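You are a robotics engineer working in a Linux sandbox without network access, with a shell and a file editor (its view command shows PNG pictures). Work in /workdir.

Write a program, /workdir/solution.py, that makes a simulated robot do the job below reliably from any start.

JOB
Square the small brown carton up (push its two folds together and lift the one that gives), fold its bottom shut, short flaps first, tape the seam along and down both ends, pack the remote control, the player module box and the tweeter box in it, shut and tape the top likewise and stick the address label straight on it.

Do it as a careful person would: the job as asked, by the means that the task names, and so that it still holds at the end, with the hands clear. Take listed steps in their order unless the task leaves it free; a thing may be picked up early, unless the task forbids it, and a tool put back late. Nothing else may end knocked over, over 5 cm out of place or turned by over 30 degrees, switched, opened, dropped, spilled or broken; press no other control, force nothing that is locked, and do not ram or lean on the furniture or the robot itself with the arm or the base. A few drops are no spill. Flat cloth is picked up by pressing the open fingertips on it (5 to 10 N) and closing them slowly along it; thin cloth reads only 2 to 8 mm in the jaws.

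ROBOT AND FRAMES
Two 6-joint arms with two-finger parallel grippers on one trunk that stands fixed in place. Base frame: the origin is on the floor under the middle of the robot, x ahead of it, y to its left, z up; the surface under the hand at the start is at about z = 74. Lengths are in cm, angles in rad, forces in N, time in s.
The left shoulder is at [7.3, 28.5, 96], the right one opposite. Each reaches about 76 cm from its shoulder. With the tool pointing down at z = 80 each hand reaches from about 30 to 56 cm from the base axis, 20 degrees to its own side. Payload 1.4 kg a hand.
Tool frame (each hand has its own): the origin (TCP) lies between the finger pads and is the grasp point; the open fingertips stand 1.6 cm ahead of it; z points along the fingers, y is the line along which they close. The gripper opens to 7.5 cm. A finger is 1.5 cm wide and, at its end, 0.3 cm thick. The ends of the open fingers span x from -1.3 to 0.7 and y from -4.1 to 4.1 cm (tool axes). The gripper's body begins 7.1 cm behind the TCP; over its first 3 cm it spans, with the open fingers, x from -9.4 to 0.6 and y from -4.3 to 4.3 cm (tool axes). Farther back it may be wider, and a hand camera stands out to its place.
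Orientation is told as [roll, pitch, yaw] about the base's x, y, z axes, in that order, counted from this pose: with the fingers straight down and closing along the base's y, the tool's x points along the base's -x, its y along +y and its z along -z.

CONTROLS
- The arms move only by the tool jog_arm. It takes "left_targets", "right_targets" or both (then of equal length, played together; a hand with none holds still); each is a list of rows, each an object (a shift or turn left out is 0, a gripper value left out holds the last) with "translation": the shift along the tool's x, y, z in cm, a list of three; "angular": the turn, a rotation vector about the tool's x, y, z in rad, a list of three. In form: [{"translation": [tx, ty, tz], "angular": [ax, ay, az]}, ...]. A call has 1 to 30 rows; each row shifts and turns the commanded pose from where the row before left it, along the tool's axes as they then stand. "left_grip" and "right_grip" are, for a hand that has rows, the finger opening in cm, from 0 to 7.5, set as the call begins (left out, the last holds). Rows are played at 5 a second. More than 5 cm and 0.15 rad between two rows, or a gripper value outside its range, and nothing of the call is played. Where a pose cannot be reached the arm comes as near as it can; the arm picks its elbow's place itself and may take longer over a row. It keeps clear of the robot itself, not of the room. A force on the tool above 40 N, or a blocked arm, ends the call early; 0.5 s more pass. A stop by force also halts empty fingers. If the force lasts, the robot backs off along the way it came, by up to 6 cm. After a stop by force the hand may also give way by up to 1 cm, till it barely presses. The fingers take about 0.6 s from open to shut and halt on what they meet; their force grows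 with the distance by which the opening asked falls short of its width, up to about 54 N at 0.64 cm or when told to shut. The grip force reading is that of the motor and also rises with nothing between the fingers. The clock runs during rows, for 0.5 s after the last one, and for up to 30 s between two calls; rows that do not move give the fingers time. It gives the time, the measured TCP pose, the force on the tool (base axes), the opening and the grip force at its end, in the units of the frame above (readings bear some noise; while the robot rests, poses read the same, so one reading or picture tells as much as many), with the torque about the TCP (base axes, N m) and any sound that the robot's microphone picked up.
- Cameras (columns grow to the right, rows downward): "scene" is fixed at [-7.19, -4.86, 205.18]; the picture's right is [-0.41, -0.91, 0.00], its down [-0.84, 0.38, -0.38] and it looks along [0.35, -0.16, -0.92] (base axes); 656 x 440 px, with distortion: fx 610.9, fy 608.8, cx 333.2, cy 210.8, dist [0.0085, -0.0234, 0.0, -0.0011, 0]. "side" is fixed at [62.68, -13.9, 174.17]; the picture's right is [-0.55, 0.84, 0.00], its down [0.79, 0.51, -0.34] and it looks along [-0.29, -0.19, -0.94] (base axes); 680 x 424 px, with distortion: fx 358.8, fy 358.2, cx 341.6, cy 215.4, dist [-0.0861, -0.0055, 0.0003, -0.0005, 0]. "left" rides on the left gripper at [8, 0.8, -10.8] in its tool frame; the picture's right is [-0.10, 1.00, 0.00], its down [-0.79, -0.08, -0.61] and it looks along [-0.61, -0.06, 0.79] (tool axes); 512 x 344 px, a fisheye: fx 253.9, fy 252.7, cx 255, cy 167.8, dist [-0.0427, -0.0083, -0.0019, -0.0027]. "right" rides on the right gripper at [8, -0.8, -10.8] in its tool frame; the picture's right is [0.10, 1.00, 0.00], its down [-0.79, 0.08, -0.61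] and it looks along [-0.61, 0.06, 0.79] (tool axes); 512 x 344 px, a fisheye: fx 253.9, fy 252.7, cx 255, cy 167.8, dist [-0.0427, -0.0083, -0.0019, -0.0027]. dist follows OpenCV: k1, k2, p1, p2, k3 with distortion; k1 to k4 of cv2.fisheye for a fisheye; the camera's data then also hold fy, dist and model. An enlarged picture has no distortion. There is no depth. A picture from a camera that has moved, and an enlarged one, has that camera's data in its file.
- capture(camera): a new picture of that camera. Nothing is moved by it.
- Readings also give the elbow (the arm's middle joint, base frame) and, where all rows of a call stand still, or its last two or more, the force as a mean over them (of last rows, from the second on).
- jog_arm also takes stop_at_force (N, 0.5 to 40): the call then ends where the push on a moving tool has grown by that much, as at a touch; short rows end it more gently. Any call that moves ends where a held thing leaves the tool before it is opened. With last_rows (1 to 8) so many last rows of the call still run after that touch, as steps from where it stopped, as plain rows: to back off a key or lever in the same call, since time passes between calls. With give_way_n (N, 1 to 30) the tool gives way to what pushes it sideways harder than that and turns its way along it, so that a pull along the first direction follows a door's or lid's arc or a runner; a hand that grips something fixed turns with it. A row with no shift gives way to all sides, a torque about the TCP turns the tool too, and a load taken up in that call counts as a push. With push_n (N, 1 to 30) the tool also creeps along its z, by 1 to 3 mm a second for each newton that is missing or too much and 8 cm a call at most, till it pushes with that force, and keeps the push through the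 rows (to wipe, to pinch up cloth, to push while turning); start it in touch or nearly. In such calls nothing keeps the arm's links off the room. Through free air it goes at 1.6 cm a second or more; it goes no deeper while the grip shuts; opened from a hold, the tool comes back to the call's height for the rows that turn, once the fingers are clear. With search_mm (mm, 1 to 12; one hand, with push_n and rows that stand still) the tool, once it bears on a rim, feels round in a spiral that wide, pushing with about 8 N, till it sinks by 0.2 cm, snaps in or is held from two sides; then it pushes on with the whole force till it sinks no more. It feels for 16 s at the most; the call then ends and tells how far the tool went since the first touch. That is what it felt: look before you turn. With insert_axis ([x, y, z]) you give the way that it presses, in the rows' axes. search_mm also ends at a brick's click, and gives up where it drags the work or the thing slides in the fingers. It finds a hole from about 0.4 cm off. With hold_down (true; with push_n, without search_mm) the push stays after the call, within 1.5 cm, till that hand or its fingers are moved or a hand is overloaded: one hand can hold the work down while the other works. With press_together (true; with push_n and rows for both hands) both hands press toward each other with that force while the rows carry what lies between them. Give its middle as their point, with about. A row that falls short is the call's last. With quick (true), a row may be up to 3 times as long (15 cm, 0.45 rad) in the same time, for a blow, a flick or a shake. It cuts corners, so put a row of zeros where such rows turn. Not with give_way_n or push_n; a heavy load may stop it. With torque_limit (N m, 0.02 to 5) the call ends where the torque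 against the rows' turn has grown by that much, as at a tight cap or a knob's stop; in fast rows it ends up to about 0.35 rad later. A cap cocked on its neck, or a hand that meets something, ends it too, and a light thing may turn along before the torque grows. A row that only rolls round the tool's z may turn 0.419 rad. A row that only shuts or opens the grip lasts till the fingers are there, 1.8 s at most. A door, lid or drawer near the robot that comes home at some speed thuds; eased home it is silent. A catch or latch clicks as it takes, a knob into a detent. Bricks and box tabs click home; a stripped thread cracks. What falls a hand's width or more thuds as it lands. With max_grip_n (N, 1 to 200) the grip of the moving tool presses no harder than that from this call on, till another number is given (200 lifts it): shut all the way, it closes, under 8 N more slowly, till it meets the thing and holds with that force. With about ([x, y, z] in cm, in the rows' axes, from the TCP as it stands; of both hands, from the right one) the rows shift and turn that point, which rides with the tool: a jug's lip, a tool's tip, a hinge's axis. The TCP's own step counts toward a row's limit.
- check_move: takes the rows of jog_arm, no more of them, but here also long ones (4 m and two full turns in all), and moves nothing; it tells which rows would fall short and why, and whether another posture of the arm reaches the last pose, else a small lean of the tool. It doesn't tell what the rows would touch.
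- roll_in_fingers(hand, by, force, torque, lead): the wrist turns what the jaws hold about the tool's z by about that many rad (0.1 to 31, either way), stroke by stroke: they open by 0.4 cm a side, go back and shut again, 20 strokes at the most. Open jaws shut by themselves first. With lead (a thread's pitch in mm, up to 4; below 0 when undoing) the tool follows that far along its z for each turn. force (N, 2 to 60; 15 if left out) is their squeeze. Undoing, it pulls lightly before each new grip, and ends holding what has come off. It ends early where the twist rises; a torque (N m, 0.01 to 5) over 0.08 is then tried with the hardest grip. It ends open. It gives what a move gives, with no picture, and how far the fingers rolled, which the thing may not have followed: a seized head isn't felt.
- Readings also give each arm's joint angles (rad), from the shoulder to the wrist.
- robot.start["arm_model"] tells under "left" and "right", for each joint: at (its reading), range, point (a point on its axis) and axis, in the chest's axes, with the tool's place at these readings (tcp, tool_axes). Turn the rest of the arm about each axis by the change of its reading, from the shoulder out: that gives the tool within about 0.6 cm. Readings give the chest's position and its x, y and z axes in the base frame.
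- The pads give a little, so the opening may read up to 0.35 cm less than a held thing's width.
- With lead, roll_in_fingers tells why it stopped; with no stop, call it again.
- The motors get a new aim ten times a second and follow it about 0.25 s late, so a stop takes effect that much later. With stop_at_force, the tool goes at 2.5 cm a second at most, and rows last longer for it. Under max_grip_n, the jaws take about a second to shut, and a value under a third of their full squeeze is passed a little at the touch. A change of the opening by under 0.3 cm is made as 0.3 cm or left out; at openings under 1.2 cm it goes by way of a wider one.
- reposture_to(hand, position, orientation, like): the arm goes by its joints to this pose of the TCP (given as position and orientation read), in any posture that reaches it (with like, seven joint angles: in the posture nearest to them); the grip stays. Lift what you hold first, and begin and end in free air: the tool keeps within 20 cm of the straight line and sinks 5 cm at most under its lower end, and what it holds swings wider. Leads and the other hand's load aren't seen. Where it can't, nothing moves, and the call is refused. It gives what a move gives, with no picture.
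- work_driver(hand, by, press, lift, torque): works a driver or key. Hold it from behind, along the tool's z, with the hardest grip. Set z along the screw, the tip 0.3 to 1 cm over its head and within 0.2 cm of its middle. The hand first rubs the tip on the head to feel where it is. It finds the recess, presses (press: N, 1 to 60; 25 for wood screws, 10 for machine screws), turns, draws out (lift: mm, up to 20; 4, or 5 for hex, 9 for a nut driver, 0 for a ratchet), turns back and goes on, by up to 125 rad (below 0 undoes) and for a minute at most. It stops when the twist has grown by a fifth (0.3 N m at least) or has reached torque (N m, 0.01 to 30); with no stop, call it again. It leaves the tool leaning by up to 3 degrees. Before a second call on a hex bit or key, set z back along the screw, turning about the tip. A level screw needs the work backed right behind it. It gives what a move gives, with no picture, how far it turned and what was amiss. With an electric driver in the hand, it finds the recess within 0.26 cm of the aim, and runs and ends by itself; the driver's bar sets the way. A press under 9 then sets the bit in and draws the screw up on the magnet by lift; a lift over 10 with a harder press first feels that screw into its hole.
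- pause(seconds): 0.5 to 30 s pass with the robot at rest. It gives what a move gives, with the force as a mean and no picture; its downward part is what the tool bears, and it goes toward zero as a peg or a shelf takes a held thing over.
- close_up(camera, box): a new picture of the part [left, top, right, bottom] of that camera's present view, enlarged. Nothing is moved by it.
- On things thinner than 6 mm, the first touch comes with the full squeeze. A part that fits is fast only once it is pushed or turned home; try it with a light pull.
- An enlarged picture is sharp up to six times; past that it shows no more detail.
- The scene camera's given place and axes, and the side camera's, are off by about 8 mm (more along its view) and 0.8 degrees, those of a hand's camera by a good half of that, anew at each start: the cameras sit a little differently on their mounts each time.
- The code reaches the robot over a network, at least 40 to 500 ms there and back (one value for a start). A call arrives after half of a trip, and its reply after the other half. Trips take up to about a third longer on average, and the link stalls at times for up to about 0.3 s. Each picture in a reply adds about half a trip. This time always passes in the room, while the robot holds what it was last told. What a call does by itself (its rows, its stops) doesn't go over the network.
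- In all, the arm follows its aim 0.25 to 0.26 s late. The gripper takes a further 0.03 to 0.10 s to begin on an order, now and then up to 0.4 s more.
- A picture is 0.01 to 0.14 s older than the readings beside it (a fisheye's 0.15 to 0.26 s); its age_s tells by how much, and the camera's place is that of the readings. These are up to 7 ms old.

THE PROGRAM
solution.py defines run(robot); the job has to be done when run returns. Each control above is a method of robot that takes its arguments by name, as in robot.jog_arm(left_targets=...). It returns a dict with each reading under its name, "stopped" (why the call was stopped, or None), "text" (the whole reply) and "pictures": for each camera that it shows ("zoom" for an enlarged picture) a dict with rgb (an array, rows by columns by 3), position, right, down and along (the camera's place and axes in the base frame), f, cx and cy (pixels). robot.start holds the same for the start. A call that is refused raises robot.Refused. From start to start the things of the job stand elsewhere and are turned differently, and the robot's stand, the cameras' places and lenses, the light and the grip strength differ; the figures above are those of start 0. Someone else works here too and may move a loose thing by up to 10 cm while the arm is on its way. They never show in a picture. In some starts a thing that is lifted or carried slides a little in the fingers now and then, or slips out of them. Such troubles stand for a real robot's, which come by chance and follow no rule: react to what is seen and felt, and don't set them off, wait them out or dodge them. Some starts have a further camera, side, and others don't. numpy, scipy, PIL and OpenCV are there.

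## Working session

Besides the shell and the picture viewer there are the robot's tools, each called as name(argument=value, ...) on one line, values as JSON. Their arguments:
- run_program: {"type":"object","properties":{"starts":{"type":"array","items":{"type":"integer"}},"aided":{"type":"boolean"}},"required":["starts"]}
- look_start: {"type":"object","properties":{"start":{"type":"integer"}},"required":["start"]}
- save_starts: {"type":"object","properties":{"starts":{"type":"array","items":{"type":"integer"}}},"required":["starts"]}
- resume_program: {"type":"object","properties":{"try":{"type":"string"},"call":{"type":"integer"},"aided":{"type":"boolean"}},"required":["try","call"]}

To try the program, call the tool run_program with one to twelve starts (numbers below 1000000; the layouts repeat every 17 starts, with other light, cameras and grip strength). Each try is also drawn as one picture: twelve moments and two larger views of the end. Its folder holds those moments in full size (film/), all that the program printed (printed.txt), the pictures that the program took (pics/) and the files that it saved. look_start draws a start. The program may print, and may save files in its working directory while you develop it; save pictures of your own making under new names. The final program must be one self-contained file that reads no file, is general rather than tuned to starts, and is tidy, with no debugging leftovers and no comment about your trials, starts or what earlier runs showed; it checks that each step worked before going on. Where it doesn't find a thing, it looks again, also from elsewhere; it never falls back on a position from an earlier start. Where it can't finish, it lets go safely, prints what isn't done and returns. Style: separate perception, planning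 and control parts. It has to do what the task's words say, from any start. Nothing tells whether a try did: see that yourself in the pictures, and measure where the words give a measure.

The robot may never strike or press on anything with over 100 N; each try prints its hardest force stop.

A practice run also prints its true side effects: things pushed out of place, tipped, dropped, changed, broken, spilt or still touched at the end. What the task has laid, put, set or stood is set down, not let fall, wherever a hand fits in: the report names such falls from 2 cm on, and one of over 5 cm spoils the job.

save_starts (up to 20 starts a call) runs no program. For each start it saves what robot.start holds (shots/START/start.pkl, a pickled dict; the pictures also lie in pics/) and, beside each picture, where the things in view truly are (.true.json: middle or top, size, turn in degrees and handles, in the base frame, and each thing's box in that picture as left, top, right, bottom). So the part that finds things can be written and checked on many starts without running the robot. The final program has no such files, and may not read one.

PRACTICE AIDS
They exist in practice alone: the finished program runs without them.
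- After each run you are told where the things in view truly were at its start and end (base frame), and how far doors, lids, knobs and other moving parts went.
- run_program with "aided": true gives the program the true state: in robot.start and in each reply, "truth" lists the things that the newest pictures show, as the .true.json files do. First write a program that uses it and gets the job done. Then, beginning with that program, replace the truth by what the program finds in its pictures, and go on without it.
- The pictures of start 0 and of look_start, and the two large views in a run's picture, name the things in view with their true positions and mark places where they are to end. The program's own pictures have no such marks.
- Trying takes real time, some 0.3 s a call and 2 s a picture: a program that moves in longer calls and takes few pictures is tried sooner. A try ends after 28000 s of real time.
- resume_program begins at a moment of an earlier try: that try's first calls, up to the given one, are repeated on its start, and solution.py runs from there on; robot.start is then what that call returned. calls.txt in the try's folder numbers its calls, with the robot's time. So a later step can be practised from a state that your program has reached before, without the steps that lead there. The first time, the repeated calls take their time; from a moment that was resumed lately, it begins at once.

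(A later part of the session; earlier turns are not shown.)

```bash
cd /workdir && cat src/d1_planning.py src/e_control.py
```

```text
# =============================================================================
# Planning: hand postures, and clear ways between them
# =============================================================================

AMPLE = 3.
# The nearer a part of the finger is to its tip, the closer it may come to things.
FINGER_SLACK = np.repeat([9, 3, 1.7, 1.7, .7, .7, .5, .3], 2)
CLOSE_SLACK = np.r_[FINGER_SLACK + 1.7, [2.] * 9]
NO_SLACK = np.zeros(0)
JOINT_LEVERS = np.array([40., 40, 35, 30, 30, 25])


class Trouble(Exception):
    """Something cannot be done, or did not go as planned."""


@dataclass
class Aim:
    """A tool pose, and the force and torque that the tool is to exert there."""
    pose: np.ndarray
    wrench: np.ndarray = field(default_factory=lambda: np.zeros(6))


def pushing(pose, force, point=TIP):
    return Aim(pose, wrench_at(pose, point, force))


def as_aims(way):
    return [aim if isinstance(aim, Aim) else Aim(aim) for aim in way]


class Ways:
    """Alternative ways for a hand to do something, as named stages of stacked aims or bare poses.

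    Besides the room, the arm has to avoid some parts of the thing that it works on.
    The swept points are those that this thing passes through.
    """

    def __init__(self, opening, liking, avoid=Boxes(), swept=None, load=None, slack=FINGER_SLACK, **stages):
        self.opening, self.avoid, self.swept, self.load, self.slack = opening, avoid, swept, load, slack
        self.stages = {name: as_aims(way) for name, way in stages.items()}
        self.poses = np.stack(np.broadcast_arrays(*(aim.pose for way in self.stages.values() for aim in way)), 1)
        self.liking = np.broadcast_to(liking, len(self.poses))

    def stage(self, name, number):
        count = len(self.poses)
        return [Aim(np.broadcast_to(aim.pose, (count, 4, 4))[number], np.broadcast_to(aim.wrench, (count, 6))[number])
                for aim in self.stages[name]]


def chosen(ways, numbers):
    """For each stage of the ways with these numbers, each hand's aims."""
    return {name: {hand: ways[hand].stage(name, number) for hand, number in numbers.items()}
            for name in next(iter(ways.values())).stages}


def clearances(balls, obstacles, others=None, slack=NO_SLACK):
    """How far each ball of an arm stays from the table, the robot, the obstacles and other balls."""
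    gaps = (obstacles + TRUNK + TABLE).gap(balls[..., :3]) - balls[..., 3]
    if others is not None:
        gaps = np.minimum(gaps, ball_gaps(balls, others))
    gaps[..., :len(slack)] += slack
    gaps[..., UPPER_ARM] += [0, 3, 9]
    loose = np.r_[:HAND_BALLS, UPPER_ARM.stop:balls.shape[-2]]
    gaps[..., loose] = np.minimum(gaps[..., loose], ball_gaps(balls[..., loose, :], balls[..., UPPER_ARM, :]) + 1)
    return gaps


def rate(arm, ways, obstacles, others):
    """The ways within reach, best first: their numbers, their least room and the arm's balls."""
    joints, room = arm.solve(ways.poses)
    room = np.minimum(room.min(1), AMPLE)
    if ways.swept is not None:
        room = np.minimum(room, (obstacles + TRUNK).gap(ways.swept).min(-1))
    numbers = np.argsort(-worth(room) - ways.liking)[:np.clip(np.sum(room > -.5), 10, 300)]
    balls = arm.balls(joints[numbers], ways.opening, ways.load)
    room = np.minimum(room[numbers], clearances(balls, obstacles + ways.avoid, others, ways.slack).min((1, 2)))
    order = np.argsort(-worth(room) - ways.liking[numbers])[:16]
    return numbers[order], room[order], balls[order]


def worth(room):
    """Room is worth the more the scarcer it is."""
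    return room + 4 * np.minimum(room, .7)


def choose(calibration, ways, obstacles, others=None):
    """The number of the best way for each hand, and the least room that these leave."""
    rated = {hand: rate(calibration.arm(hand), options, obstacles, others) for hand, options in ways.items()}
    if len(rated) == 1:
        (hand, (numbers, room, _)), = rated.items()
        return {hand: numbers[0]}, room[0]
    (left, left_room, left_balls), (right, right_room, right_balls) = rated[LEFT], rated[RIGHT]
    gaps = ball_gaps(left_balls[:, None], right_balls[None])
    gaps[..., :len(FINGER_SLACK)] += np.minimum(FINGER_SLACK, 1.5)
    room = np.minimum(np.minimum(left_room[:, None], right_room), gaps.min((2, 3)) - .5)
    i, j = peak(worth(room) + ways[LEFT].liking[left, None] + ways[RIGHT].liking[right])
    return {LEFT: left[i], RIGHT: right[j]}, room[i, j]


def stride(first, last):
    """About how far an arm's parts move between two sets of joint angles."""
    return norm((last - first) * JOINT_LEVERS)


def detours(arm, first, last):
    """Joint angles to pass through where the straight way is blocked."""
    ends = arm.pose(np.array([first, last]))
    up, back = grid([0, 4, 9, 15, 22], [0, 5, 10])
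    raised, room = arm.solve((shift(z=up) @ ends[:, None] @ shift(z=-back)).reshape(-1, 4, 4))
    chance = np.random.default_rng(0)
    between = first + chance.random((110, 1)) * (last - first)
    between += [0, -.25, -.1, 0, 0, 0] + chance.normal(size=(110, 6)) * np.linspace(.15, .7, 110)[:, None]
    return np.clip(np.concatenate([raised[room > -7], between]), JOINT_LOW + .08, JOINT_HIGH - .08)


def route(arm, first, last, opening, load, obstacles, others):
    """The corners of a clear way from one set of joint angles to another, or None."""
    def gaps(joints):
        return clearances(arm.balls(joints, opening, load), obstacles, others)

    def clear(joints, margin):
        eased = end_gaps + (.1 * stride(ends, joints[:, None]) - .5)[..., None]
        return np.all(gaps(joints) > np.minimum(eased.min(1), margin), 1)

    def passable(a, b, margin):
        return clear(np.linspace(a, b, int(stride(a, b) / 2) + 3), margin).all()

    ends = np.array([first, last])
    end_gaps = gaps(ends)
    if passable(first, last, 2.5):
        return ends
    for margin in (2.5, 1.2):
        nodes = np.concatenate([ends, detours(arm, first, last)])
        nodes = nodes[clear(nodes, margin)]
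        costs = stride(nodes[:, None], nodes) + 6
        proven = set()
        for _ in range(400):
            before = dijkstra(costs, indices=1, return_predecessors=True)[1]
            if before[0] < 0:
                break
            way = [0]
            while way[-1] != 1:
                way.append(before[way[-1]])
            for a, b in set(zip(way, way[1:])) - proven:
                if not passable(nodes[a], nodes[b], margin):
                    costs[a, b] = costs[b, a] = 0
                    break
                proven.add((a, b))
            else:
                return nodes[way]
    return None


def viewing(target, ranges, slopes, bearings, rolls):
    """Tool poses that hold the hand's camera on a target, from all these places."""
    far, slope, bearing, roll = grid(ranges, slopes, bearings, rolls)
    return (at(target) @ posture(bearing, QUARTER - slope) @ shift(z=-far) @ turn(Z, roll)
            @ turn(Y, -np.arcsin(GAZE[0])) @ at(-Calibration.LENS))


def in_step(routes):
    """The routes with corners added, so that all take equally many steps."""
    lengths = {hand: np.r_[0, np.cumsum(stride(way[:-1], way[1:]) + 1e-6)] for hand, way in routes.items()}
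    shares = np.unique(np.concatenate([length / length[-1] for length in lengths.values()]))
    return {hand: np.transpose([np.interp(shares * lengths[hand][-1], lengths[hand], angles) for angles in way.T])
            for hand, way in routes.items()}


# =============================================================================
# Control
# =============================================================================

ROW_SHIFT, ROW_TURN = 4.4, .132
# Friction keeps a joint this far behind its command.
JOINT_LAG = .004


@dataclass
class Load:
    """A thing in a hand: its foot in the tool's frame, and from that its balls and centre of weight."""
    name: str
    pose: np.ndarray
    width: float
    shape: np.ndarray
    weight: float = 0.
    balance: np.ndarray = field(default_factory=vec)

    @property
    def balls(self):
        return place_balls(self.pose, self.shape)


class Arms:
    """Moves the hands to true poses. The joints are springs, so a force is a command beyond the pose."""

    def __init__(self, robot, calibration):
        self.robot, self.calibration = robot, calibration
        self.readings = robot.start
        self.commands = {hand: read_pose(robot.start, hand) for hand in HANDS}
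        self.aims = {hand: Aim(self.commands[hand]) for hand in HANDS}
        self.lags = {hand: np.zeros(6) for hand in HANDS}
        self.loads = {}

    def joints(self, hand):
        return read_joints(self.readings, hand)

    def bent(self, hand):
        """The joint angles with what the links give under their load."""
        joints, wrench = self.joints(hand), self.aims[hand].wrench + self._weight(hand, self.aims[hand].pose)
        return joints - FLEX * deflection(hand, joints, wrench)

    def pose(self, hand):
        return self.calibration.arm(hand).pose(self.bent(hand))

    def miss(self, hand, point=TIP):
        """Where a point of the tool is, from where it is aimed."""
        return apply(self.pose(hand), point) - apply(self.aims[hand].pose, point)

    def opening(self, hand):
        return self.readings[hand + '_grip_width']

    def holds(self, hand):
        return hand in self.loads and abs(self.opening(hand) - self.loads[hand].width) < .8

    def load_balls(self, hand):
        return self.loads[hand].balls if hand in self.loads else None

    def balls(self, hand):
        return self.calibration.arm(hand).balls(self.joints(hand), self.opening(hand), self.load_balls(hand))

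    def force(self, hand, point=TIP):
        """The force that a point of the tool exerts, judged by how far the joints trail their command."""
        read, pose = self.joints(hand), read_pose(self.readings, hand)
        trail = solve_joints(hand, self.commands[hand])[0] - self._resting_command(hand)
        per_newton = deflection(hand, read, wrench_at(pose, point, np.eye(3)))
        weights = np.sqrt(JOINT_STIFFNESS)
        return np.linalg.lstsq((per_newton * weights).T, trail * weights, rcond=None)[0]

    def move(self, ways, pace=1., grips=None, **options):
        """Take each hand in straight lines through its aims (or bare poses), both hands in step."""
        count = max(len(way) for way in ways.values())
        corners = {}
        for hand, way in ways.items():
            aims = as_aims(way)
            corners[hand] = [self.aims[hand]] + aims + aims[-1:] * (count - len(aims))
        poses, wrenches = {hand: [] for hand in ways}, {hand: [] for hand in ways}
        for index in range(count):
            pieces = int(max(self._rows(aims[index].pose, aims[index + 1].pose) for aims in corners.values()) * 1.05) + 1
            shares = np.arange(1, pieces + 1) / pieces
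            for hand, aims in corners.items():
                first, last = aims[index:index + 2]
                poses[hand].extend(blend(first.pose, last.pose, shares))
                wrenches[hand].extend(first.wrench + shares[:, None] * (last.wrench - first.wrench))
        self.aims.update({hand: aims[-1] for hand, aims in corners.items()})
        self._play({hand: self._command_joints(hand, np.array(poses[hand]), np.array(wrenches[hand])) for hand in ways},
                   pace, grips, options)

    def push(self, ways, force):
        """Go through aims whose wrenches are those for one newton, with the force that it takes to keep up with them.

        The force is a first guess, and the last one is returned.
        """
        for aims in zip(*ways.values()):
            aims = dict(zip(ways, aims))
            for _ in range(4):
                self.move({hand: [Aim(aim.pose, force * aim.wrench)] for hand, aim in aims.items()}, .3)
                lag = -sum(self.miss(hand) @ aim.wrench[:3] for hand, aim in aims.items())
                give = sum(deflection(hand, self.joints(hand), aim.wrench) ** 2 @ JOINT_STIFFNESS for hand, aim in aims.items())
                force = np.clip(force + np.clip(.7 * lag / give, -2, 2), 1, 12)
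                if lag < .4 * len(aims):
                    break
        return force

    def follow(self, routes, pace=1., grips=None):
        """Take the hands through free air by way of these joint angles."""
        poses = {hand: self.calibration.arm(hand).pose(joints) for hand, joints in routes.items()}
        self.aims.update({hand: Aim(way[-1]) for hand, way in poses.items()})
        self._play({hand: self._command_joints(hand, way, np.zeros(6)) for hand, way in poses.items()}, pace, grips, {})
        self.trim(*routes)

    def grip(self, openings, force=200):
        """Set the jaws, and wait until they are there."""
        self.move({hand: [self.aims[hand]] * 3 for hand in openings}, grips=openings, max_grip_n=force)

    def shut(self, force, *hands):
        """Shut the jaws until they press, and return the least opening that is left."""
        self.grip(dict.fromkeys(hands, 0), force)
        for _ in range(3):
            if any(self.readings[hand + '_grip_force'] < 9 and self.opening(hand) > .12 for hand in hands):
                self.move({hand: [self.aims[hand]] * 2 for hand in hands})
        return min(map(self.opening, hands))

    def trim(self, *hands):
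        """In free air a hand rests close to its command, which keeps the record of that from drifting."""
        for hand in hands:
            resting = tool_pose(hand, self._resting_command(hand))
            apart, turned = distance(self.commands[hand], resting)
            self.commands[hand] = blend(self.commands[hand], resting, .6 if apart < 1 and turned < .05 else 1.)

    def _resting_command(self, hand):
        read = self.joints(hand)
        return read + self.lags[hand] + deflection(hand, read, self._weight(hand, self.aims[hand].pose))

    @staticmethod
    def _rows(first, last):
        apart, turned = distance(first, last)
        return np.maximum(apart / ROW_SHIFT, turned / ROW_TURN)

    def _weight(self, hand, pose):
        load = self.loads.get(hand)
        return np.zeros(6) if load is None else wrench_at(pose, apply(load.pose, load.balance), load.weight * Z)

    def _command_joints(self, hand, poses, wrenches):
        """Where a joint would pass its limit, the tool gives up its direction and keeps its tip in place."""
        arm, tips = self.calibration.arm(hand), apply(poses, TIP)
        for _ in range(6):
            joints = arm.solve(poses)[0]
            lead = (1 + FLEX) * deflection(hand, joints, wrenches + self._weight(hand, poses))
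            commanded = np.clip(joints + lead, JOINT_LOW + [.02, .02, .3, .02, .02, .02], JOINT_HIGH - .02)
            if np.allclose(commanded, joints + lead):
                break
            poses = tip_at(tips, attitude(arm.pose(commanded - lead)))
        last = solve_joints(hand, self.commands[hand])[0] - self.lags[hand]
        for joints, step in zip(commanded, np.diff(commanded, axis=0, prepend=[last])):
            self.lags[hand] = np.clip(self.lags[hand] + step, -JOINT_LAG, JOINT_LAG)
            joints += self.lags[hand]
        return commanded

    def _play(self, paths, pace, grips, options):
        """Cut ways through commanded joint angles into rows, and play them."""
        paths = {hand: np.vstack([solve_joints(hand, self.commands[hand])[0], path]) for hand, path in paths.items()}
        fine = [tool_pose(hand, np.linspace(path[:-1], path[1:], 9)) for hand, path in paths.items()]
        counts = np.max([8 * self._rows(poses[:-1], poses[1:]).max(0) for poses in fine], 0) // pace + 1
        poses = {hand: tool_pose(hand, np.concatenate([np.linspace(a, b, int(count) + 1)[1:]
                                                       for a, b, count in zip(path, path[1:], counts)]))
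                 for hand, path in paths.items()}
        for start in range(0, int(counts.sum()), 30):
            arguments = {hand + '_grip': float(np.clip(opening, 0, WIDE_OPEN)) for hand, opening in (grips or {}).items()}
            for hand, way in poses.items():
                way = np.concatenate([[self.commands[hand]], way[start:start + 30]])
                self.commands[hand] = way[-1]
                arguments[hand + '_targets'] = [{'translation': origin(row).tolist(), 'angular': rotation_vector(row).tolist()}
                                                for row in inverse(way[:-1]) @ way[1:]]
            try:
                self.readings = self.robot.jog_arm(**arguments, **options)
                stopped = self.readings['stopped']
            except self.robot.Refused as refusal:
                stopped = str(refusal)
            if stopped:
                for hand in HANDS:
                    self.commands[hand], self.aims[hand] = read_pose(self.readings, hand), Aim(self.pose(hand))
                raise Trouble(f'a move was stopped ({stopped})')
```

```bash
cd /workdir && cat src/d2_plans.py
```

```text
# =============================================================================
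# Planning: what the hands do to the carton
# =============================================================================

def raised(pose, height):
    return shift(z=height) @ pose


def passing(points, first, poses):
    """Where points of a thing come to lie as it is moved from its first pose through others."""
    return np.concatenate([apply((pose @ inverse(first))[..., None, :, :], points) for pose in poses], -2)


def dragging(carton, goal, hands=HANDS):
    """A fingertip of each hand presses on the flat carton and slides it. One alone cannot turn it."""
    feet = blend(carton.foot, goal, [0, .33, .67, 1])
    along, across, tilt, lean = grid([0, 5, 9, 13], [-8, 0, 8], span(0, .75, .25), [0, .35])
    liking = -abs(along - 10 * (len(hands) - 1)) / 6 - abs(across) / 14 - tilt - lean
    ways = {}
    for hand in hands:
        postures = posture(bearing(hand, origin(goal)), tilt, SIDE[hand] * lean)
        poses = [touch(apply(foot, vec(SIDE[hand] * along, across, 1)), Z, postures) for foot in feet]
        ways[hand] = Ways(0, liking, ready=[raised(poses[0], 6)], press=[poses[0]],
                          drag=[pushing(pose, -6 * Z) for pose in poses], leave=[poses[-1], raised(poses[-1], 5)])
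    return ways


def lower_wall(carton):
    """The middle of the long wall that a lying carton rests on."""
    return carton.foot @ shift(-WIDTH / 2 * np.cos(carton.shear))


def squeezing(carton, higher=0.):
    """The fingertips push the two folds together, and the right one lifts its fold as it gives.

    A push opens the tube only between its two layers. So each hand leans outward and
    stands on the table with one finger, which puts the other one's edge at that height.
    """
    frame, lean, yaw = lower_wall(carton), .62, span(-.6, .6, .3)
    ways = {}
    for hand, side in SIDE.items():
        def fold(angle):
            return vec(side * LENGTH / 2, 0, CARD) + (side > 0) * WIDTH * vec(np.cos(angle), 0, np.sin(angle))

        def aim(angle, force=0., down=0., off=vec()):
            pose = frame @ tip_at(fold(angle) + off * [side, 1, 1], posture(QUARTER + yaw, 0, side * lean), edge)
            return pushing(pose, rotate(frame, -side * force * vec(np.cos(.41 * angle), 0, np.sin(.41 * angle)) - down * Z), edge)

        opening = max((fold(FLAT)[2] + higher) / np.sin(lean) - 2 * TIP_HALF[1], 0)
        edge, rest = TIP + side * (opening / 2 + TIP_HALF[1]) * Y, 2. * (side < 0)
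        ways[hand] = Ways(opening, -abs(yaw), ready=[aim(FLAT, off=vec(2, 0, 4))],
                          lower=[aim(FLAT, off=1.6 * X), aim(FLAT, down=4, off=1.6 * X)],
                          pinch=[aim(FLAT, 3, 4), aim(FLAT, 10, 4), aim(.17, 10, rest)],
                          squeeze=[aim(.17, 17, rest)], strain=[aim(.17, 25, rest)],
                          lift=[aim(*step, rest) for step in ((.22, 17), (.34, 15), (.52, 12), (.78, 8), (1.05, 5), (1.35, 4))],
                          leave=[aim(1.2), aim(.55), aim(.5, off=vec(2, 0, 2))])
    return ways


def bending(carton):
    """The right jaws straddle the upper right corner and bend the tube past square, by as much as it springs back.

    The left fingers keep it from sliding until the pressure from above does.
    """
    frame = lower_wall(carton)
    tilt, lean = grid(span(-.3, .6, .1), [-.1, 0, .1])
    opening = 4.5

    def corner(angle, force=vec(), off=vec()):
        point = vec(10 + 11.8 * np.cos(angle) + .5 * np.sin(angle), 0, .3 + 11.8 * np.sin(angle) - .3 * np.cos(angle))
        postures = posture(QUARTER, tilt, lean + np.arcsin(2.2 * np.sin(max(angle, QUARTER)) / opening))
        return pushing(frame @ tip_at(point + off, postures, TIP - opening / 2 * Y), rotate(frame, force))

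    def stop(off=vec(), force=vec()):
        return pushing(frame @ tip_at(vec(-10.4, 0, .4) + off, posture(QUARTER, tilt, lean - .6)), rotate(frame, force))

    start, liking = carton.shear, -abs(tilt - .1) - 8 * abs(lean)
    held, away = stop(force=vec(2, 0, -1)), stop(vec(-8, 0, 13))
    return {LEFT: Ways(0, liking, ready=[stop(vec(-2, 0, 3))], lower=[stop(vec(-1.2))], push=[held] * 4,
                       clear=[stop(vec(-2.5, 0, 1.5)), away], bend=[away] * 2, leave=[away] * 3),
            RIGHT: Ways(opening, liking, ready=[corner(start, off=vec(3.5, 0, 4))], lower=[corner(start, off=vec(2.5, 0, .5))],
                        push=[corner(angle, -2 * X, .7 * Z) for angle in np.linspace(start + .1, 1.71, 4)],
                        clear=[corner(1.75, vec(-2, 0, -6))] * 2, bend=[corner(angle, vec(-1, 0, -5)) for angle in (2.05, 2.42)],
                        leave=[corner(2.05), corner(1.55), corner(1.5, off=vec(2, 0, 4))])}


def clasp(side, reach, tilt, lean, swivel):
    """Tool poses, in a frame across the carton, with the fingertips on the wall at this side."""
    return touch(side * reach * X, side * X, posture(QUARTER, tilt, side * lean) @ turn(Z, swivel))


def turning_over(carton, goal, shares, clearance):
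    """Poses of the carton's middle as its near side goes up, with its lowest edge just above the table."""
    poses = blend(carton.foot, goal, shares) @ turn(X, -QUARTER * np.array(shares))
    rims = passing(carton.boxes().rim_points(), carton.middle, [poses])
    return raised(poses, TABLE_Z + np.array(clearance) - rims[..., 2].min(1))


def flap_grip(carton, flap, along, slant):
    """Tool poses with the jaws round a flap's edge, slanted along it to the right or away from the robot."""
    return carton.hinges()[flap] @ turn(Z, np.pi * (flap >= FAR)) @ shift(along, 0, FLAP - 1.4) @ posture(0, slant)


def raising(carton, goal):
    """The left hand takes the lying carton by its upper near flap and stands it on its far edge.

    From there it tips upright with the flap loose between the jaws.
    """
    short = np.array([.3, .15, 0])
    on_edge, *tipped = goal @ shift(y=-WIDTH / 2) @ turn(X, short - QUARTER) @ shift(0, -carton.rolled().height, WIDTH / 2)
    middles = [*turning_over(carton, goal @ shift(y=-5), [.15, .35, .55], 1.5), raised(on_edge, 1.2), on_edge]
    along, slant, slope = grid(span(0, 6, 1), span(.45, 1.05, .15), [.1, .2, .3])

    def grip(middle, pitch=0.):
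        pose = inverse(carton.middle) @ flap_grip(carton, FAR, -along, slant)
        return middle @ at(origin(pose)) @ turn(X, pitch) @ attitude(pose)

    first, settled = grip(carton.middle, -slope), [grip(*tip) for tip in zip(tipped, short[0] - short[1:])]
    ready = at(rotate(carton.foot, vec(0, -5, .5))) @ first
    body = place_balls(grip(carton.middle), np.vstack([GRIPPER_BALLS + [0, 0, 0, 1] * (GRIPPER_BALLS[:, :1] > 0), FINGER_BALLS[4:]]))
    crowded = np.maximum(.8 + body[..., 3] - carton.boxes().without(4 + FAR).gap(body[..., :3]), 0).max(1)
    return {LEFT: Ways(4, -.1 * along - 5 * slope - slant - 8 * crowded,
                       swept=passing(carton.boxes().rim_points(), carton.middle, middles), ready=[ready], reach=[first],
                       swing=[grip(middle) for middle in middles], settle=settled, leave=[raised(settled[-1] @ shift(z=-3), 5)])}


def truing(carton, goal):
    """With the near and the right flap in their jaws, the hands slide the upright tube to its place and twist it past square."""
    states = [replace(carton, shear=shear).placed(goal) for shear in (QUARTER + .2, QUARTER + .03)]
    along, slant = grid([-4, -2], span(0, 1.05, .15))
    ways = {}
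    for hand, flap in ((LEFT, NEAR), (RIGHT, RIGHT_END)):
        first, twisted, last = (flap_grip(state, flap, along, slant) for state in (carton, *states))
        ways[hand] = Ways(3.5, -slant, ready=[raised(first, 5.5)], lower=[first], twist=[twisted, last], leave=[raised(last, 5.5)])
    return ways


def tipping(carton, goal):
    """The upright carton is lifted between two fingertips, by its near side so that it swings over, and laid down."""
    pivot = shift(0, -4, -1)
    middles = turning_over(carton, goal, [0, .45, .75, 1, 1], [0, .5, 1.5, 5, 0])
    swept = passing(carton.boxes().rim_points(), carton.middle, middles[1:])
    first, *swing, last = at(origin(middles @ pivot)) @ turn(Z, heading(middles))
    tilt, amount, lean, swivel = grid(span(.45, 1.2, .15), [1.05, 1.25, 1.45], [.55, .75, .95], [-.4, 0, .4])
    ways = {}
    for hand, side in SIDE.items():
        def hold(frame, swung, force=6., up=.45, off=0.):
            pose = frame @ clasp(side, LENGTH / 2 + CARD + off, tilt - swung * amount, lean, swivel)
            return pushing(pose, rotate(frame, vec(-side * force, 0, up)))

        ways[hand] = Ways(0, 2 * amount - lean, swept=swept,
                          ready=[hold(first, 0, 0, 0, 2.5)], pinch=[hold(first, 0, 0, 0), hold(first, 0)],
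                          swing=[hold(frame, swung) for frame, swung in zip(swing, (.45, .75, 1))],
                          lower=[hold(raised(last, 2), 1), hold(last, 1, up=-1.5)],
                          leave=[hold(last, 1, 0, 0), hold(last, 1, 0, 0, 2.5)])
    return ways


def sliding(carton, goal, quarters):
    """Between two fingertips, on the walls so many quarter turns from its ends, the carton is slid and turned."""
    feet = blend(carton.foot, goal, span(0, 1, 1 / 6))
    reach = (WIDTH if quarters % 2 else LENGTH) / 2 + CARD
    frames = feet @ shift(z=carton.height + 1) @ turn(Z, quarters * QUARTER)
    swept = passing(carton.boxes().rim_points(), carton.foot, feet[1:])
    tilt, lean, swivel = grid(span(-.8, .8, .27), [.25, .5], span(-1.6, 1.6, .4))
    ways = {}
    for hand, side in SIDE.items():
        on, off = clasp(side, reach, tilt, lean, swivel), clasp(side, reach + 2.2, tilt, lean, swivel)
        fingers = place_balls(frames[0] @ on, np.vstack([FINGER_BALLS[3:], GRIPPER_BALLS]))
        crowded = np.maximum(.8 + fingers[..., 3] - carton.boxes().gap(fingers[..., :3]), 0).max(1)
        ways[hand] = Ways(0, 2 * lean - abs(tilt) - .4 * abs(swivel) - 5 * crowded, swept=swept,
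                          ready=[frames[0] @ off], pinch=[frames[0] @ on],
                          slide=[pushing(frame @ on, rotate(frame, -4.5 * side * X)) for frame in frames],
                          leave=[frames[-1] @ on, frames[-1] @ off])
    return ways


def on_flap(carton, flap, angle, postures, place, force=0., point=TIP):
    """A fingertip on a flap at this angle. Its place is along the hinge, off the flap's face, and up the flap."""
    face = carton.hinges()[flap] @ turn(X, -angle)
    normal = rotate(face, -Y)
    pose = touch(apply(face, place * [1, -1, 1]) + CARD / 2 * normal, normal, attitude(carton.foot) @ postures, point)
    return pushing(pose, -force * normal, point)


def tucking(carton):
    """Each hand folds a short flap in. Pushing against each other, the flat fingertips also square the tube."""
    carton = replace(carton, shear=QUARTER)
    tilt, lean = grid(span(0, .5, .1), [.5, .65])
    ways = {}
    for hand, side in SIDE.items():
        def aim(angle, force=0., off=0., radius=4.5):
            angle = max(angle, min(carton.flaps[END[hand]], 1.05))
            return on_flap(carton, END[hand], angle, posture(QUARTER, tilt, side * lean), vec(-side, off, radius), force)

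        ways[hand] = Ways(0, -abs(tilt - .2) - abs(lean - .5 - .15 * (side < 0)), carton.boxes().without(4 + LEFT_END, 4 + RIGHT_END),
                          slack=CLOSE_SLACK, ready=[aim(-.3, off=2.5, radius=7)], lower=[aim(-.3, off=1.2), aim(-.3)],
                          fold=[aim(angle, 1) for angle in (.2, .55, .95, 1.4, 1.9)], ease=[aim(1.75, 3)],
                          leave=[aim(1.5), aim(1.05, off=3) if side > 0 else aim(1.5, off=4, radius=1.5)])
    return ways


def holding(carton):
    """The right hand pushes its short flap flat again with one finger, and so gets the other one onto the left flap."""
    tilt = span(0, .3, .06)
    postures = posture(QUARTER, tilt)
    middle = carton.top @ touch(vec(0, .2, -CARD), Z, postures)

    def aim(angle, force=0., off=0.):
        return on_flap(carton, RIGHT_END, angle, postures, vec(-.5, off, 4.8), force, TIP - 3.9 * Y)

    return {RIGHT: Ways(WIDE_OPEN, -6 * abs(tilt - .18), carton.boxes().without(4 + LEFT_END, 4 + RIGHT_END), slack=CLOSE_SLACK,
                        ready=[aim(1.05, off=2.5)], fold=[aim(1.05), aim(1.5, 2), pushing(middle, -2.5 * Z), pushing(middle, -6 * Z)],
                        leave=[middle, middle @ shift(z=-9)])}


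def creasing(carton):
    """The left hand pinches the near flap's corner from the side and turns the flap in over the short ones.

    It bears down as if on the carton's middle, which keeps that from tipping.
    """
    lean, flip = grid(span(1.2, 1.6, .1), [0, np.pi])

    def corner(angle, force=0., back=0.):
        pose = carton.hinges()[NEAR] @ turn(X, -angle) @ shift(-8.6, 0, 5.2) @ posture(0, lean) @ turn(Z, flip) @ shift(z=-back)
        return pushing(pose, -force * Z, apply(inverse(pose) @ carton.top, -6 * X))

    start = carton.flaps[NEAR]
    return {LEFT: Ways(4.5, -lean, ready=[corner(start, back=5.5)], reach=[corner(start)],
                       start=[corner(.26, 2), corner(.52, 3), corner(.75, 4)], finish=[corner(1.05, 4)],
                       back=[corner(.8), corner(.58)], leave=[corner(.58, back=5)])}


def closing_far(carton):
    """The right fingertips push the far flap flat, while the left ones push back low on the near flap."""
    start, backed = carton.flaps[FAR], max(carton.flaps[NEAR], .5) + .25
    angles = np.linspace(min(start + .2, 1.3), QUARTER + .06, 6)
    yaw, tilt, lean = grid(span(.7, 2.3, .4), span(-.5, .5, .2), span(.3, .9, .2))
    postures = posture(yaw, tilt, lean)

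    def far(angle, force=0., off=0.):
        return on_flap(carton, FAR, angle, postures, vec(-.5, off, 4.8), force)

    def near(angle, force=0., off=0.):
        return on_flap(carton, NEAR, angle, posture(yaw - .7, tilt + .5, .3 - lean), vec(0, off, 2.5), force)

    fingers = place_balls(far(.3).pose, np.vstack([FINGER_BALLS[3:], GRIPPER_BALLS]))
    crowded = np.maximum(fingers[..., 3] - carton.folded({FAR: .3}).boxes().gap(fingers[..., :3]), 0).max(1)
    return {LEFT: Ways(0, -abs(lean - .7) - abs(tilt), carton.folded({NEAR: backed}).boxes(), slack=CLOSE_SLACK,
                       ready=[near(backed - .25, off=3)], touch=[near(backed - .25)],
                       fold=[near(backed, np.cos(angle) / np.cos(min(backed, .9))) for angle in angles],
                       leave=[near(backed - .25, off=3)] * 2),
            RIGHT: Ways(0, -abs(lean - .6) - 2 * tilt - 2 * crowded, carton.boxes().without(4 + FAR, 4 + LEFT_END, 4 + RIGHT_END),
                        ready=[far(start, off=2.5)], touch=[far(start)], fold=[far(angle, 1) for angle in angles],
                        leave=[far(QUARTER), raised(far(QUARTER).pose, 3) @ shift(z=-5)])}


def pressing(carton):
    """The left hand pushes the near flap flat with one finger, and holds the lid shut with one on either flap."""
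    tilt, yaw = grid(span(.5, .9, .1), [-.2, 0, .2])
    opening, postures = 4., posture(yaw, tilt)
    finger, start = TIP - (opening / 2 + .15) * Y, min(carton.flaps[NEAR], QUARTER)
    shut = carton.top @ touch(vec(-3.6, 0, 0), Z, postures)

    def near(share, force=0., off=0.):
        return on_flap(carton, NEAR, start + share * (QUARTER - start), postures, vec(-3.6, off, 5.3), force, finger)

    return {LEFT: Ways(opening, -3 * abs(tilt - .8) - 3 * abs(yaw), ready=[raised(near(0, off=1.5).pose, 3)],
                       lower=[near(0, off=1.2), near(0)], fold=[near(share, 1) for share in (.35, .7, 1)],
                       press=[pushing(shut, -17 * Z)], brace=[pushing(shut, rotate(carton.foot, vec(3, 0, -17)))],
                       leave=[shut, raised(shut, 3) @ shift(z=-3), at(rotate(carton.foot, vec(-13, 0, 7))) @ shut])}


GUN_TILT = .3


def gun_grip(tilt):
    """The tool's pose in the frame of the gun, on the handle and with the camera toward the roller."""
    return shift(-3.9, HANDLE_Y, -.6) @ posture(np.pi, -tilt)


def taping(carton, held=inverse(GUN_LYING @ gun_grip(GUN_TILT))):
    """The roller runs up the right end wall, over the edge and along the seam past its middle. Lifting it cuts the tape."""
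    upright, trailing = grid(span(1.4, 1.9, .1), span(.9, 1.9, .2))
    grip = inverse(held @ GUN_LYING)
    wall, roller = LENGTH / 2 + CARD + ROLLER_RADIUS, apply(inverse(grip), ROLLER)

    def gun(along, height, force=vec(), share=0.):
        pose = carton.top @ shift(along, 0, height) @ turn(Y, upright + share * (trailing - upright)) @ turn(X, QUARTER)
        return pushing(pose @ at(-ROLLER) @ grip, rotate(carton.foot, force), roller)

    down = vec(-1.5, 0, -11)
    return {RIGHT: Ways(HANDLE_WIDTH, -3 * abs(upright - 1.5) - abs(trailing - 1.3), carton.boxes(),
                        ready=[gun(wall + 3, -6)], touch=[gun(wall, -6), gun(wall, -6, -6.5 * X)],
                        climb=[gun(wall, -1.5, vec(-6.5, 0, 1)), gun(wall - .3, -1, -2 * X), gun(wall - .3, 1, vec(-1.5, 0, 2)),
                               gun(10, 2.3, Z), gun(8.8, 2.3)],
                        press=[gun(8.8, ROLLER_RADIUS, vec(-.5, 0, -11)), gun(4, ROLLER_RADIUS, down)],
                        roll=[gun(-4, ROLLER_RADIUS, down, 1)],
                        cut=[gun(-4, ROLLER_RADIUS, -X, 1), gun(-4.5, 11, share=1)])}


# =============================================================================
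# Planning: what the hands do to the other things
# =============================================================================

def taking_gun(place):
    """The right hand lifts the gun by its handle."""
    tilt = GUN_TILT + span(-.1, .1, .1)
    grips = place @ GUN_LYING @ gun_grip(tilt)
    return {RIGHT: Ways(5, -5 * abs(tilt - GUN_TILT), ready=[raised(grips, 7)], lower=[grips], lift=[raised(grips, 8)])}


def laying(hand, load, place):
    """The hand sets its load down, just as it holds it."""
    pose = place[None] @ inverse(load.pose)
    return {hand: Ways(5, 0, ready=[raised(pose, 6)], leave=[raised(pose, 6)],
                       set_down=[raised(pose, 1), pushing(pose, -load.weight * Z, apply(load.pose, load.balance))])}


def shifting_gun(place, goal):
    """The right hand slides and turns the gun on the table by the knob on its hub."""
    yaw, tilt = grid(span(-3, 3, .4), [0, .15, .3])
    feet = blend(place, goal, span(0, 1, .2))
    poses = [foot @ GUN_LYING @ touch(HUB, Z, posture(yaw, tilt)) for foot in feet]
    swept = passing(bulk(GUN, place).rim_points() * [1, 1, 0] + TABLE_Z * Z, place, feet[1:])
    return {RIGHT: Ways(5, -3 * tilt, swept=swept, ready=[raised(poses[0], 6)], lower=[poses[0], pushing(poses[0], -3 * Z)],
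                        slide=poses, leave=[raised(poses[-1], 5)])}


def goods_grip(name, yaw=0., tilt=0., lean=0., short=0.):
    """The tool's pose, in the frame of a thing's foot, that holds it across its width, so far short of its middle."""
    return turn(Z, yaw) @ touch(vec(-short, 0, max(GOODS[name][0][2] - 1.9, .2) + 2 * abs(lean)), Z, posture(0, tilt, lean), TIP * Z)


def taking(name, liking, grips, **later):
    return Ways(min(GOODS[name][0][1] + 2.4, WIDE_OPEN), liking, slack=np.minimum(FINGER_SLACK, 2) + .5,
                ready=[raised(grips, 3) @ shift(z=-4)], lower=[grips], lift=[raised(grips, 4) @ shift(z=-2)], **later)


def packing_grip(name, yaw=0.):
    """A grip near one end and with the camera raised, in which the hand fits into the carton."""
    return goods_grip(name, yaw, -.3, short=max(GOODS[name][0][0] / 2 - 3.5, 0))


def grasping(place, hand, name):
    """The hand takes a thing to pack it."""
    return {hand: taking(name, 0, place @ packing_grip(name, symmetries(name)))}


def carrying(hand, name, place, goal):
    """The hand takes a thing, at a slant if need be, and sets it down elsewhere."""
    yaw, tilt, lean, short, end = grid(symmetries(name), span(-.2, 1, .15), [-.15, 0, .15], [0, GOODS[name][0][0] / 4], [0, np.pi])
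    grips, drops = place @ goods_grip(name, yaw, tilt, lean, short), goal @ goods_grip(name, yaw + end, tilt, lean, short)
    return {hand: taking(name, -abs(tilt) - 8 * abs(lean) - .3 * short, grips, set_down=[raised(drops, 6), drops])}


# How far across the carton and how high in it each thing goes, in the order of packing.
BERTHS = {'remote control': vec(0, 2.65, 0), 'player module box': vec(0, -2.65, 0), 'tweeter box': vec(0, 2.3, 1.9)}


def stowing(carton, hand, name):
    """The hand lowers a thing into the open carton. Once its body is past the one short flap, it makes way for the camera."""
    grip = packing_grip(name)

    def inside(along, height):
        return carton.foot @ at(BERTHS[name] + 2 * CARD * Z) @ turn(Z, [0, np.pi]) @ shift(along - grip[0, 3], 0, height) @ grip

    above, berth = inside(-4.5, 19 - BERTHS[name][2]), inside(-3.2, 0)
    return {hand: Ways(GOODS[name][0][1], 0, ready=[above], lower=[inside(-4.5, 4), inside(-3.2, 2), pushing(berth, -1.5 * Z)],
                       leave=[inside(-3.2, 2), inside(-4.5, 4), above])}


def label_grip(slope, roll, skew):
    """The tool's pose, in the label's frame, with the jaws above and below its free end."""
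    return shift(-4.6) @ posture(skew, QUARTER - slope) @ turn(Z, roll)


def peeling(place, hand, roll, skew):
    """The hand pinches the label's free end and draws it off the feeder."""
    slope = span(.25, .55, .1)

    def grip(back=0., up=0.):
        return place @ shift(-back, 0, LABEL_Z + .6 + up) @ label_grip(slope, roll, skew)

    return {hand: Ways(3, -5 * abs(slope - .45), ready=[grip(5, 1)], reach=[grip()], peel=[grip(8), grip(9, 3)])}


def label_seat(carton, hand, half):
    """The label's pose on one half of the lid, when it is laid from the end at this hand."""
    return carton.top @ shift(y=3.4 * half) @ turn(Z, np.pi * (hand == RIGHT))


def dab(hand, point):
    """Poses that put a fingertip on a point from above, and the liking for them."""
    yaw, tilt, lean = grid(span(-1.2, 1.2, .4), [0, .3, .6], span(-.6, .6, .3))
    return touch(point, Z, posture(bearing(hand, point) + yaw, tilt, lean)), -abs(yaw) / 2 - tilt - abs(lean)


def labelling(carton, hand, roll, skew, half):
    """One hand lays the label on its seat, and lets go while the other one holds it down."""
    seat, slope = label_seat(carton, hand, half), span(.4, .6, .1)
    lay = seat @ shift(z=1 + 1.6 * np.sin(slope)) @ label_grip(slope, roll, skew)
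    away, (finger, liking) = lay @ shift(z=-5), dab(OTHER[hand], apply(seat, 2 * X))
    pressed = pushing(finger, -5 * Z)
    return {hand: Ways(0, -5 * abs(slope - .5), ready=[raised(lay, 7)], lay=[lay], press=[lay] * 2, free=[away], leave=[raised(away, 3)]),
            OTHER[hand]: Ways(0, liking, ready=[raised(finger, 13)], lay=[raised(finger, 4)], press=[finger, pressed], free=[pressed],
                              leave=[raised(finger, 4)])}


def smoothing(seat, hand):
    """A fingertip dabs the label down all over."""
    finger, liking = dab(hand, origin(seat))
    spots = at(rotate(seat, vec([0, -3.5, -3.5, 3.5, 3.5], [0, -1.6, 1.6, 1.6, -1.6])))[:, None] @ finger
    return {hand: Ways(0, liking, ready=[raised(finger, 4)],
                       **{f'dab {number}': [raised(spot, 2), spot, pushing(spot, -7 * Z), pushing(spot, -7 * Z), raised(spot, 2.5)]
                          for number, spot in enumerate(spots)})}


def backing_off(hand, pose, opening):
    """The hand draws back and up from what it touches."""
    back, up = grid([0, 2.5, 5], [2, 5])
    return {hand: Ways(opening, .6 * back + .1 * up, leave=[raised(pose @ shift(z=-back), up)])}
```

```bash
cd /workdir && cat src/f_work.py src/g3_carton.py
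```

```text
# =============================================================================
# The job: seeing, planning and moving put together
# =============================================================================

class Work:
    def __init__(self, robot):
        self.calibration = Calibration()
        self.arms = Arms(robot, self.calibration)
        self.eyes = Eyes(robot, self.arms, self.calibration)
        self.world = World()
        self.spot = self.gun_home = None
        self.outcomes = []

    def choose(self, ways, *without):
        """The numbers of the best ways, and their room. A single hand also keeps clear of the other one."""
        others = None if len(ways) == 2 else self.arms.balls(OTHER[next(iter(ways))])
        return choose(self.calibration, ways, self.world.obstacles(*without), others)

    def room(self, ways, *without):
        return choose(self.calibration, ways, self.world.obstacles(*without))[1]

    def plan(self, ways):
        """The stages of the best ways to work on the carton."""
        return chosen(ways, self.choose(ways, 'carton')[0])

    def approach(self, name, *plans, busy=False):
        """Take the hands to where the first good plan for a thing begins, and see that the thing is still there.

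        Returns the plan's stages. A hand that has no part in it makes way, unless it is busy.
        """
        def made(plan):
            return plan(self.world.carton if name == 'carton' else self.world.places[name])

        for _ in range(3):
            rated = []
            for plan in plans:
                ways = made(plan)
                rated.append((*(self.choose(ways, name) if busy else choose(self.calibration, ways, self.world.obstacles(name))), plan))
                if rated[-1][1] > 1:
                    break
            numbers, room, plan = max(rated, key=lambda rating: rating[1])
            if room < -1.5:
                raise Trouble(f'the hands have no room at the {name}')
            ways, before = made(plan), self.world.place(name)
            self.go_to(ways, numbers, busy)
            self.look(name, stay=busy)
            apart, turned = distance(before, self.world.place(name))
            if apart < 2.5 and turned < .25:
                stages = chosen(made(plan), numbers)
                if apart + 10 * turned > .7:
                    self.arms.move(stages['ready'])
                return stages
        raise Trouble(f'the {name} does not stay in its place')

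    def go_to(self, ways, numbers, busy=False):
        """Take the hands to the first poses of these ways."""
        goals = {hand: ways[hand].poses[number, 0] for hand, number in numbers.items()}
        if len(ways) == 1 and not busy:
            (hand, number), = numbers.items()
            arm = self.calibration.arm(hand)
            needed = arm.balls(arm.solve(ways[hand].poses[number])[0], WIDE_OPEN).reshape(-1, 4)
            if ball_gaps(self.arms.balls(OTHER[hand]), needed).min() < 7:
                goals[OTHER[hand]] = self.view(OTHER[hand], origin(goals[hand]), 38, others=needed + [0, 0, 0, 5])
        self.travel(goals, {hand: ways[hand].opening for hand in ways if hand not in self.arms.loads})

    def play(self, stages, **paces):
        for name, pace in paces.items():
            self.arms.move(stages[name], pace)

    def release(self, hand, place, opening):
        """Open the jaws, and note where their load is left."""
        name = self.arms.loads.pop(hand).name
        self.world.held.discard(name)
        self.world.places[name] = place
        self.arms.aims[hand] = Aim(self.arms.aims[hand].pose)
        self.arms.grip({hand: opening})

    def regard(self, hand):
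        """See how its load now lies in a hand."""
        load = self.arms.loads[hand]
        load.pose = fit_held(load.name, load.pose, *self.eyes.take(hand), self.calibration)
        return load

    def travel(self, goals, grips=None, without=()):
        """Take the hands through free air to poses, together if they can."""
        arms, obstacles = self.arms, self.world.obstacles(*without)
        openings = {hand: max(arms.opening(hand), (grips or {}).get(hand, 0)) for hand in HANDS}

        def balls(hand, joints):
            return self.calibration.arm(hand).balls(joints, openings[hand], arms.load_balls(hand))

        for order in permutations(goals):
            routes = {}
            for hand in order:
                arm, other = self.calibration.arm(hand), OTHER[hand]
                others = balls(other, routes[other][-1] if other in routes else arms.joints(other))
                goal = np.clip(arm.solve(goals[hand])[0], JOINT_LOW, JOINT_HIGH)
                routes[hand] = route(arm, arms.joints(hand), goal, openings[hand], arms.load_balls(hand), obstacles, others)
                if routes[hand] is None:
                    break
            else:
                break
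        else:
            raise Trouble('there is no clear way for the hands')
        together = in_step(routes)
        turns = [{hand: way[1:]} for hand, way in routes.items()]
        if len(routes) == 2:
            swept = [balls(hand, np.linspace(way[:-1], way[1:], 20)) for hand, way in together.items()]
            gaps = ball_gaps(*swept).min(-1)
            if gaps.min() > min(3, gaps[0, 0] - .3, gaps[-1, -1] - .3):
                turns = [{hand: way[1:] for hand, way in together.items()}]
        for ways in turns:
            arms.follow(ways, .55 if arms.loads.keys() & ways else 1., {hand: opening for hand, opening in (grips or {}).items() if hand in ways})

    def view(self, hand, target, far, liking=lambda joints: 0, others=None):
        """A pose from which the hand's camera sees a point, clear of other balls or else of the other arm."""
        poses = viewing(target, far * span(.9, 1.2, .15), span(.6, 1.5, .15), bearing(hand, target) + span(-1.4, 1.4, .35),
                        span(-1, 1, .5))
        joints = self.calibration.arm(hand).solve(poses)[0]
        eyes, screens = apply(poses, Calibration.LENS), self.world.obstacles('carton') + TRUNK
        hidden = np.mean([screens.hide(target + vec(aside, 0, 8), eyes) for aside in (-5, 0, 5)], 0)
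        ways = Ways(WIDE_OPEN, liking(joints) - stride(joints, self.arms.joints(hand)) / 80 - 6 * hidden,
                    load=self.arms.load_balls(hand), slack=np.full(HAND_BALLS, -2.), look=[poses])
        others = self.arms.balls(OTHER[hand]) if others is None else others
        return poses[choose(self.calibration, {hand: ways}, self.world.obstacles(), others)[0][hand]]

    def look_around(self, targets=None, far=38):
        """Pictures from all cameras, with those of the hands on a point each, by default on either side of the table."""
        targets = targets or {LEFT: apply(self.world.table, vec(20, 22)), RIGHT: apply(self.world.table, vec(88, 22))}
        left, arm = self.view(LEFT, targets[LEFT], far, others=np.array([[30, -50, 105, 22.]])), self.calibration.arm(LEFT)
        right = self.view(RIGHT, targets[RIGHT], far, others=arm.balls(arm.solve(left)[0], WIDE_OPEN))
        self.travel({LEFT: left, RIGHT: right})
        return self.eyes.take(*HANDS, *self.eyes.fixed)

    def peer(self, target, direction):
        """Pictures of a point, with the right hand's camera in this direction from it."""
        def liking(joints):
            return 15 * unit(apply(tool_pose(RIGHT, joints), Calibration.LENS) - target) @ unit(direction)

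        self.travel({RIGHT: self.view(RIGHT, target, 30, liking)})
        return self.eyes.watch(target, 25)

    def watch(self, name):
        middle = origin(self.world.carton.middle if name == 'carton' else self.world.places[name])
        return self.eyes.watch(middle, 25 if name == 'carton' else 20)

    def sight(self, name, pictures, first=False):
        """Find a thing in pictures: where it was or, failing that, anywhere on the table."""
        if not first and recognise(self.world, name, self.world.place(name), pictures, self.calibration):
            return True
        guess = search(self.world, name, pictures)
        return guess is not None and recognise(self.world, name, guess, pictures, self.calibration, 2)

    def glance(self, name):
        return self.sight(name, self.watch(name))

    def look(self, name, stay=False):
        """See where a thing is now. Unless the hands have to stay, they look from elsewhere if need be."""
        if not self.glance(name) and not stay:
            self.seek(name, self.eyes.take(*self.eyes.fixed))

    def seek(self, name, pictures, first=False):
        """Find a thing in these pictures or in further ones from other places."""
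        if self.sight(name, pictures, first):
            return
        tries = [] if first else [dict.fromkeys(HANDS, origin(self.world.place(name)))]
        tries += [{hand: apply(self.world.table, vec(52 + SIDE[hand] * aside, deep)) for hand in HANDS}
                  for aside, deep in ((25, 30), (10, 18), (40, 12))]
        if not any(self.sight(name, self.look_around(targets, 32), first) for targets in tries):
            raise Trouble(f'the {name} is nowhere to be seen')

    def foresee(self, *outcomes):
        """Note the states in which the next moves may leave the carton, the intended one first."""
        self.outcomes = outcomes

    def judge(self):
        """See which of the foreseen states the carton is in, and return the pictures that show it."""
        world, outcomes = self.world, self.outcomes or [self.world.carton]
        world.carton, target = outcomes[0], origin(outcomes[0].middle)
        pictures = self.eyes.watch(target, 25)
        for attempt, doubt in enumerate((1.5, 3, 3, 3)):
            if attempt == 2:
                pictures = self.look_around(dict.fromkeys(HANDS, target))
            if attempt == 3 and (guess := search(world, 'carton', pictures)) is not None:
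                outcomes = [outcome.placed(at(origin(guess)) @ attitude(outcome.foot)) for outcome in outcomes]
            carton, estimate = max((fit_carton(world, outcome, pictures, self.calibration, doubt) for outcome in outcomes),
                                   key=lambda found: found[1].support)
            if estimate.support > .45 - .02 * attempt:
                world.carton, self.calibration.errors, self.outcomes = carton, estimate.errors, []
                return pictures
        raise Trouble('the carton is not as expected')

    def check_flaps(self, angles):
        """See that the carton is in its place, with these flaps folded about so far."""
        world = self.world
        world.carton, pictures = world.carton.folded(angles), self.watch('carton')
        if recognise(world, 'carton', world.carton.foot, pictures, self.calibration):
            seen = read_flaps(world, pictures)
            if any(seen.flaps[flap] < min(angle, QUARTER) - .3 for flap, angle in angles.items()):
                world.carton = seen
                raise Trouble('a flap does not fold')


# =============================================================================
# The job: squaring the carton up and turning it
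# =============================================================================

FLAP_GRIP, CREASE_GRIP = 20, 30
NEARLY_SHUT = 1.3


def make_room(work):
    """Choose where to work, move aside the goods that lie there, and slide the flat carton into reach."""
    arms, world = work.arms, work.world
    work.spot = work_spot(work.calibration, world)
    goal = squaring_spot(work.calibration, world, work.spot)
    zone = squaring_zone(world.carton, goal) + work_zone(work.spot)
    for _ in range(8):
        crowding = in_the_way(world, zone)
        apart, turned = distance(world.carton.foot, goal)
        if crowding:
            set_aside(work, min(crowding, key=lambda name: norm(origin(world.places[name]) - SHOULDER[LEFT])), zone)
            continue
        if apart < 2.5 and turned < .12:
            return
        halfway = at(origin(blend(world.carton.foot, goal, .6))) @ attitude(world.carton.foot)
        stages = work.approach('carton', lambda carton: dragging(carton, goal), lambda carton: dragging(carton, halfway, [RIGHT]))
        for name in GOODS:
            work.glance(name)
        if not in_the_way(world, zone):
            work.play(stages, press=.4, drag=.4, leave=.6)
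            world.carton = world.carton.placed(goal if LEFT in stages['drag'] else halfway)
            work.look('carton')
    raise Trouble('the flat carton does not come to its place')


def square_up(work):
    world = work.world

    def sheared(shear):
        return replace(world.carton, shear=shear).placed(lower_wall(world.carton) @ shift(WIDTH / 2 * np.cos(shear)))

    for attempt in range(10):
        if abs(world.carton.shear - QUARTER) < .06:
            return
        if world.carton.shear < .3:
            stages = work.approach('carton', partial(squeezing, higher=(0, .12, -.12)[attempt % 3]))
            work.foresee(sheared(.5), sheared(FLAT))
            work.play(stages, lower=.5, pinch=.25, squeeze=.5)
            if attempt:
                work.play(stages, strain=.5)
            work.play(stages, lift=.25, leave=.4)
        else:
            stages = work.approach('carton', bending)
            work.foresee(sheared(1.5), sheared(1), world.carton)
            work.play(stages, lower=.5, push=.35, clear=.8, bend=.35)
            time.sleep(3)
            work.play(stages, leave=.35)
        work.judge()
    raise Trouble('the carton does not stay square')


def pinch_flaps(work, force, *hands):
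    if not .15 < work.arms.shut(force, *hands) < 1:
        raise Trouble('the jaws miss a flap')


def raise_up(work):
    """Turn the lying carton by a quarter onto the work spot."""
    stages = work.approach('carton', partial(raising, goal=work.spot))
    work.foresee(work.world.carton.rolled().placed(work.spot), work.world.carton)
    work.play(stages, reach=.5)
    pinch_flaps(work, FLAP_GRIP, LEFT)
    work.play(stages, swing=.6)
    work.arms.grip({LEFT: 1.6})
    work.play(stages, settle=.3, leave=.6)
    work.judge()


def lay_down(work):
    """Turn the upright carton by a quarter."""
    goal = work.spot @ LAID_DOWN
    stages = work.approach('carton', partial(tipping, goal=goal))
    work.foresee(work.world.carton.rolled().placed(goal), work.world.carton)
    work.play(stages, pinch=.3, swing=.5, lower=.3, leave=.4)
    work.judge()


def stand_up(work):
    """Turn the carton by quarters, its near side going up, until it stands with an open mouth on top."""
    world = work.world
    for _ in range(6):
        if not world.carton.upright:
            raise_up(work)
        elif world.carton.flaps[NEAR] > NEARLY_SHUT:
            lay_down(work)
        else:
            return
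    raise Trouble('the carton does not stand up')


def true_up(work):
    """Make the upright tube square again, since handling lets it spring back."""
    world = work.world
    for _ in range(3):
        stages = work.approach('carton', partial(truing, goal=work.spot))
        work.foresee(replace(world.carton, shear=QUARTER).placed(work.spot), world.carton)
        work.play(stages, lower=.6)
        pinch_flaps(work, FLAP_GRIP, *HANDS)
        work.play(stages, twist=.3)
        work.arms.grip(dict.fromkeys(HANDS, 3))
        work.play(stages, leave=.7)
        work.judge()
        if abs(world.carton.shear - QUARTER) < .07:
            return
    raise Trouble('the carton does not stand square')


def slide(work, goal, quarters=0):
    stages, carton = work.approach('carton', partial(sliding, goal=goal, quarters=quarters)), work.world.carton
    work.foresee(*map(carton.placed, blend(carton.foot, goal, [1, .67, .33, 0])))
    work.play(stages, pinch=.4, slide=.45, leave=.6)
    work.judge()


def centre(work):
    """Slide the upright carton back onto the work spot, if it has strayed."""
    apart, turned = distance(work.world.carton.foot, work.spot)
    if apart > 2.5 or turned > .12:
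        slide(work, work.spot)


def turn_about(work):
    """Turn the shut carton end for end, in strokes."""
    world = work.world
    for _ in range(7):
        turned = wrap(world.carton.yaw - heading(work.spot) - QUARTER) + QUARTER
        strokes = [stroke for stroke in HALF_TURN if stroke[0] > turned + .3]
        if not strokes:
            world.carton = replace(world.carton, yaw=wrap(world.carton.yaw + np.pi))
            return
        slide(work, work.spot @ turn(Z, strokes[0][0]), strokes[0][1])
    raise Trouble('the carton does not turn')
```

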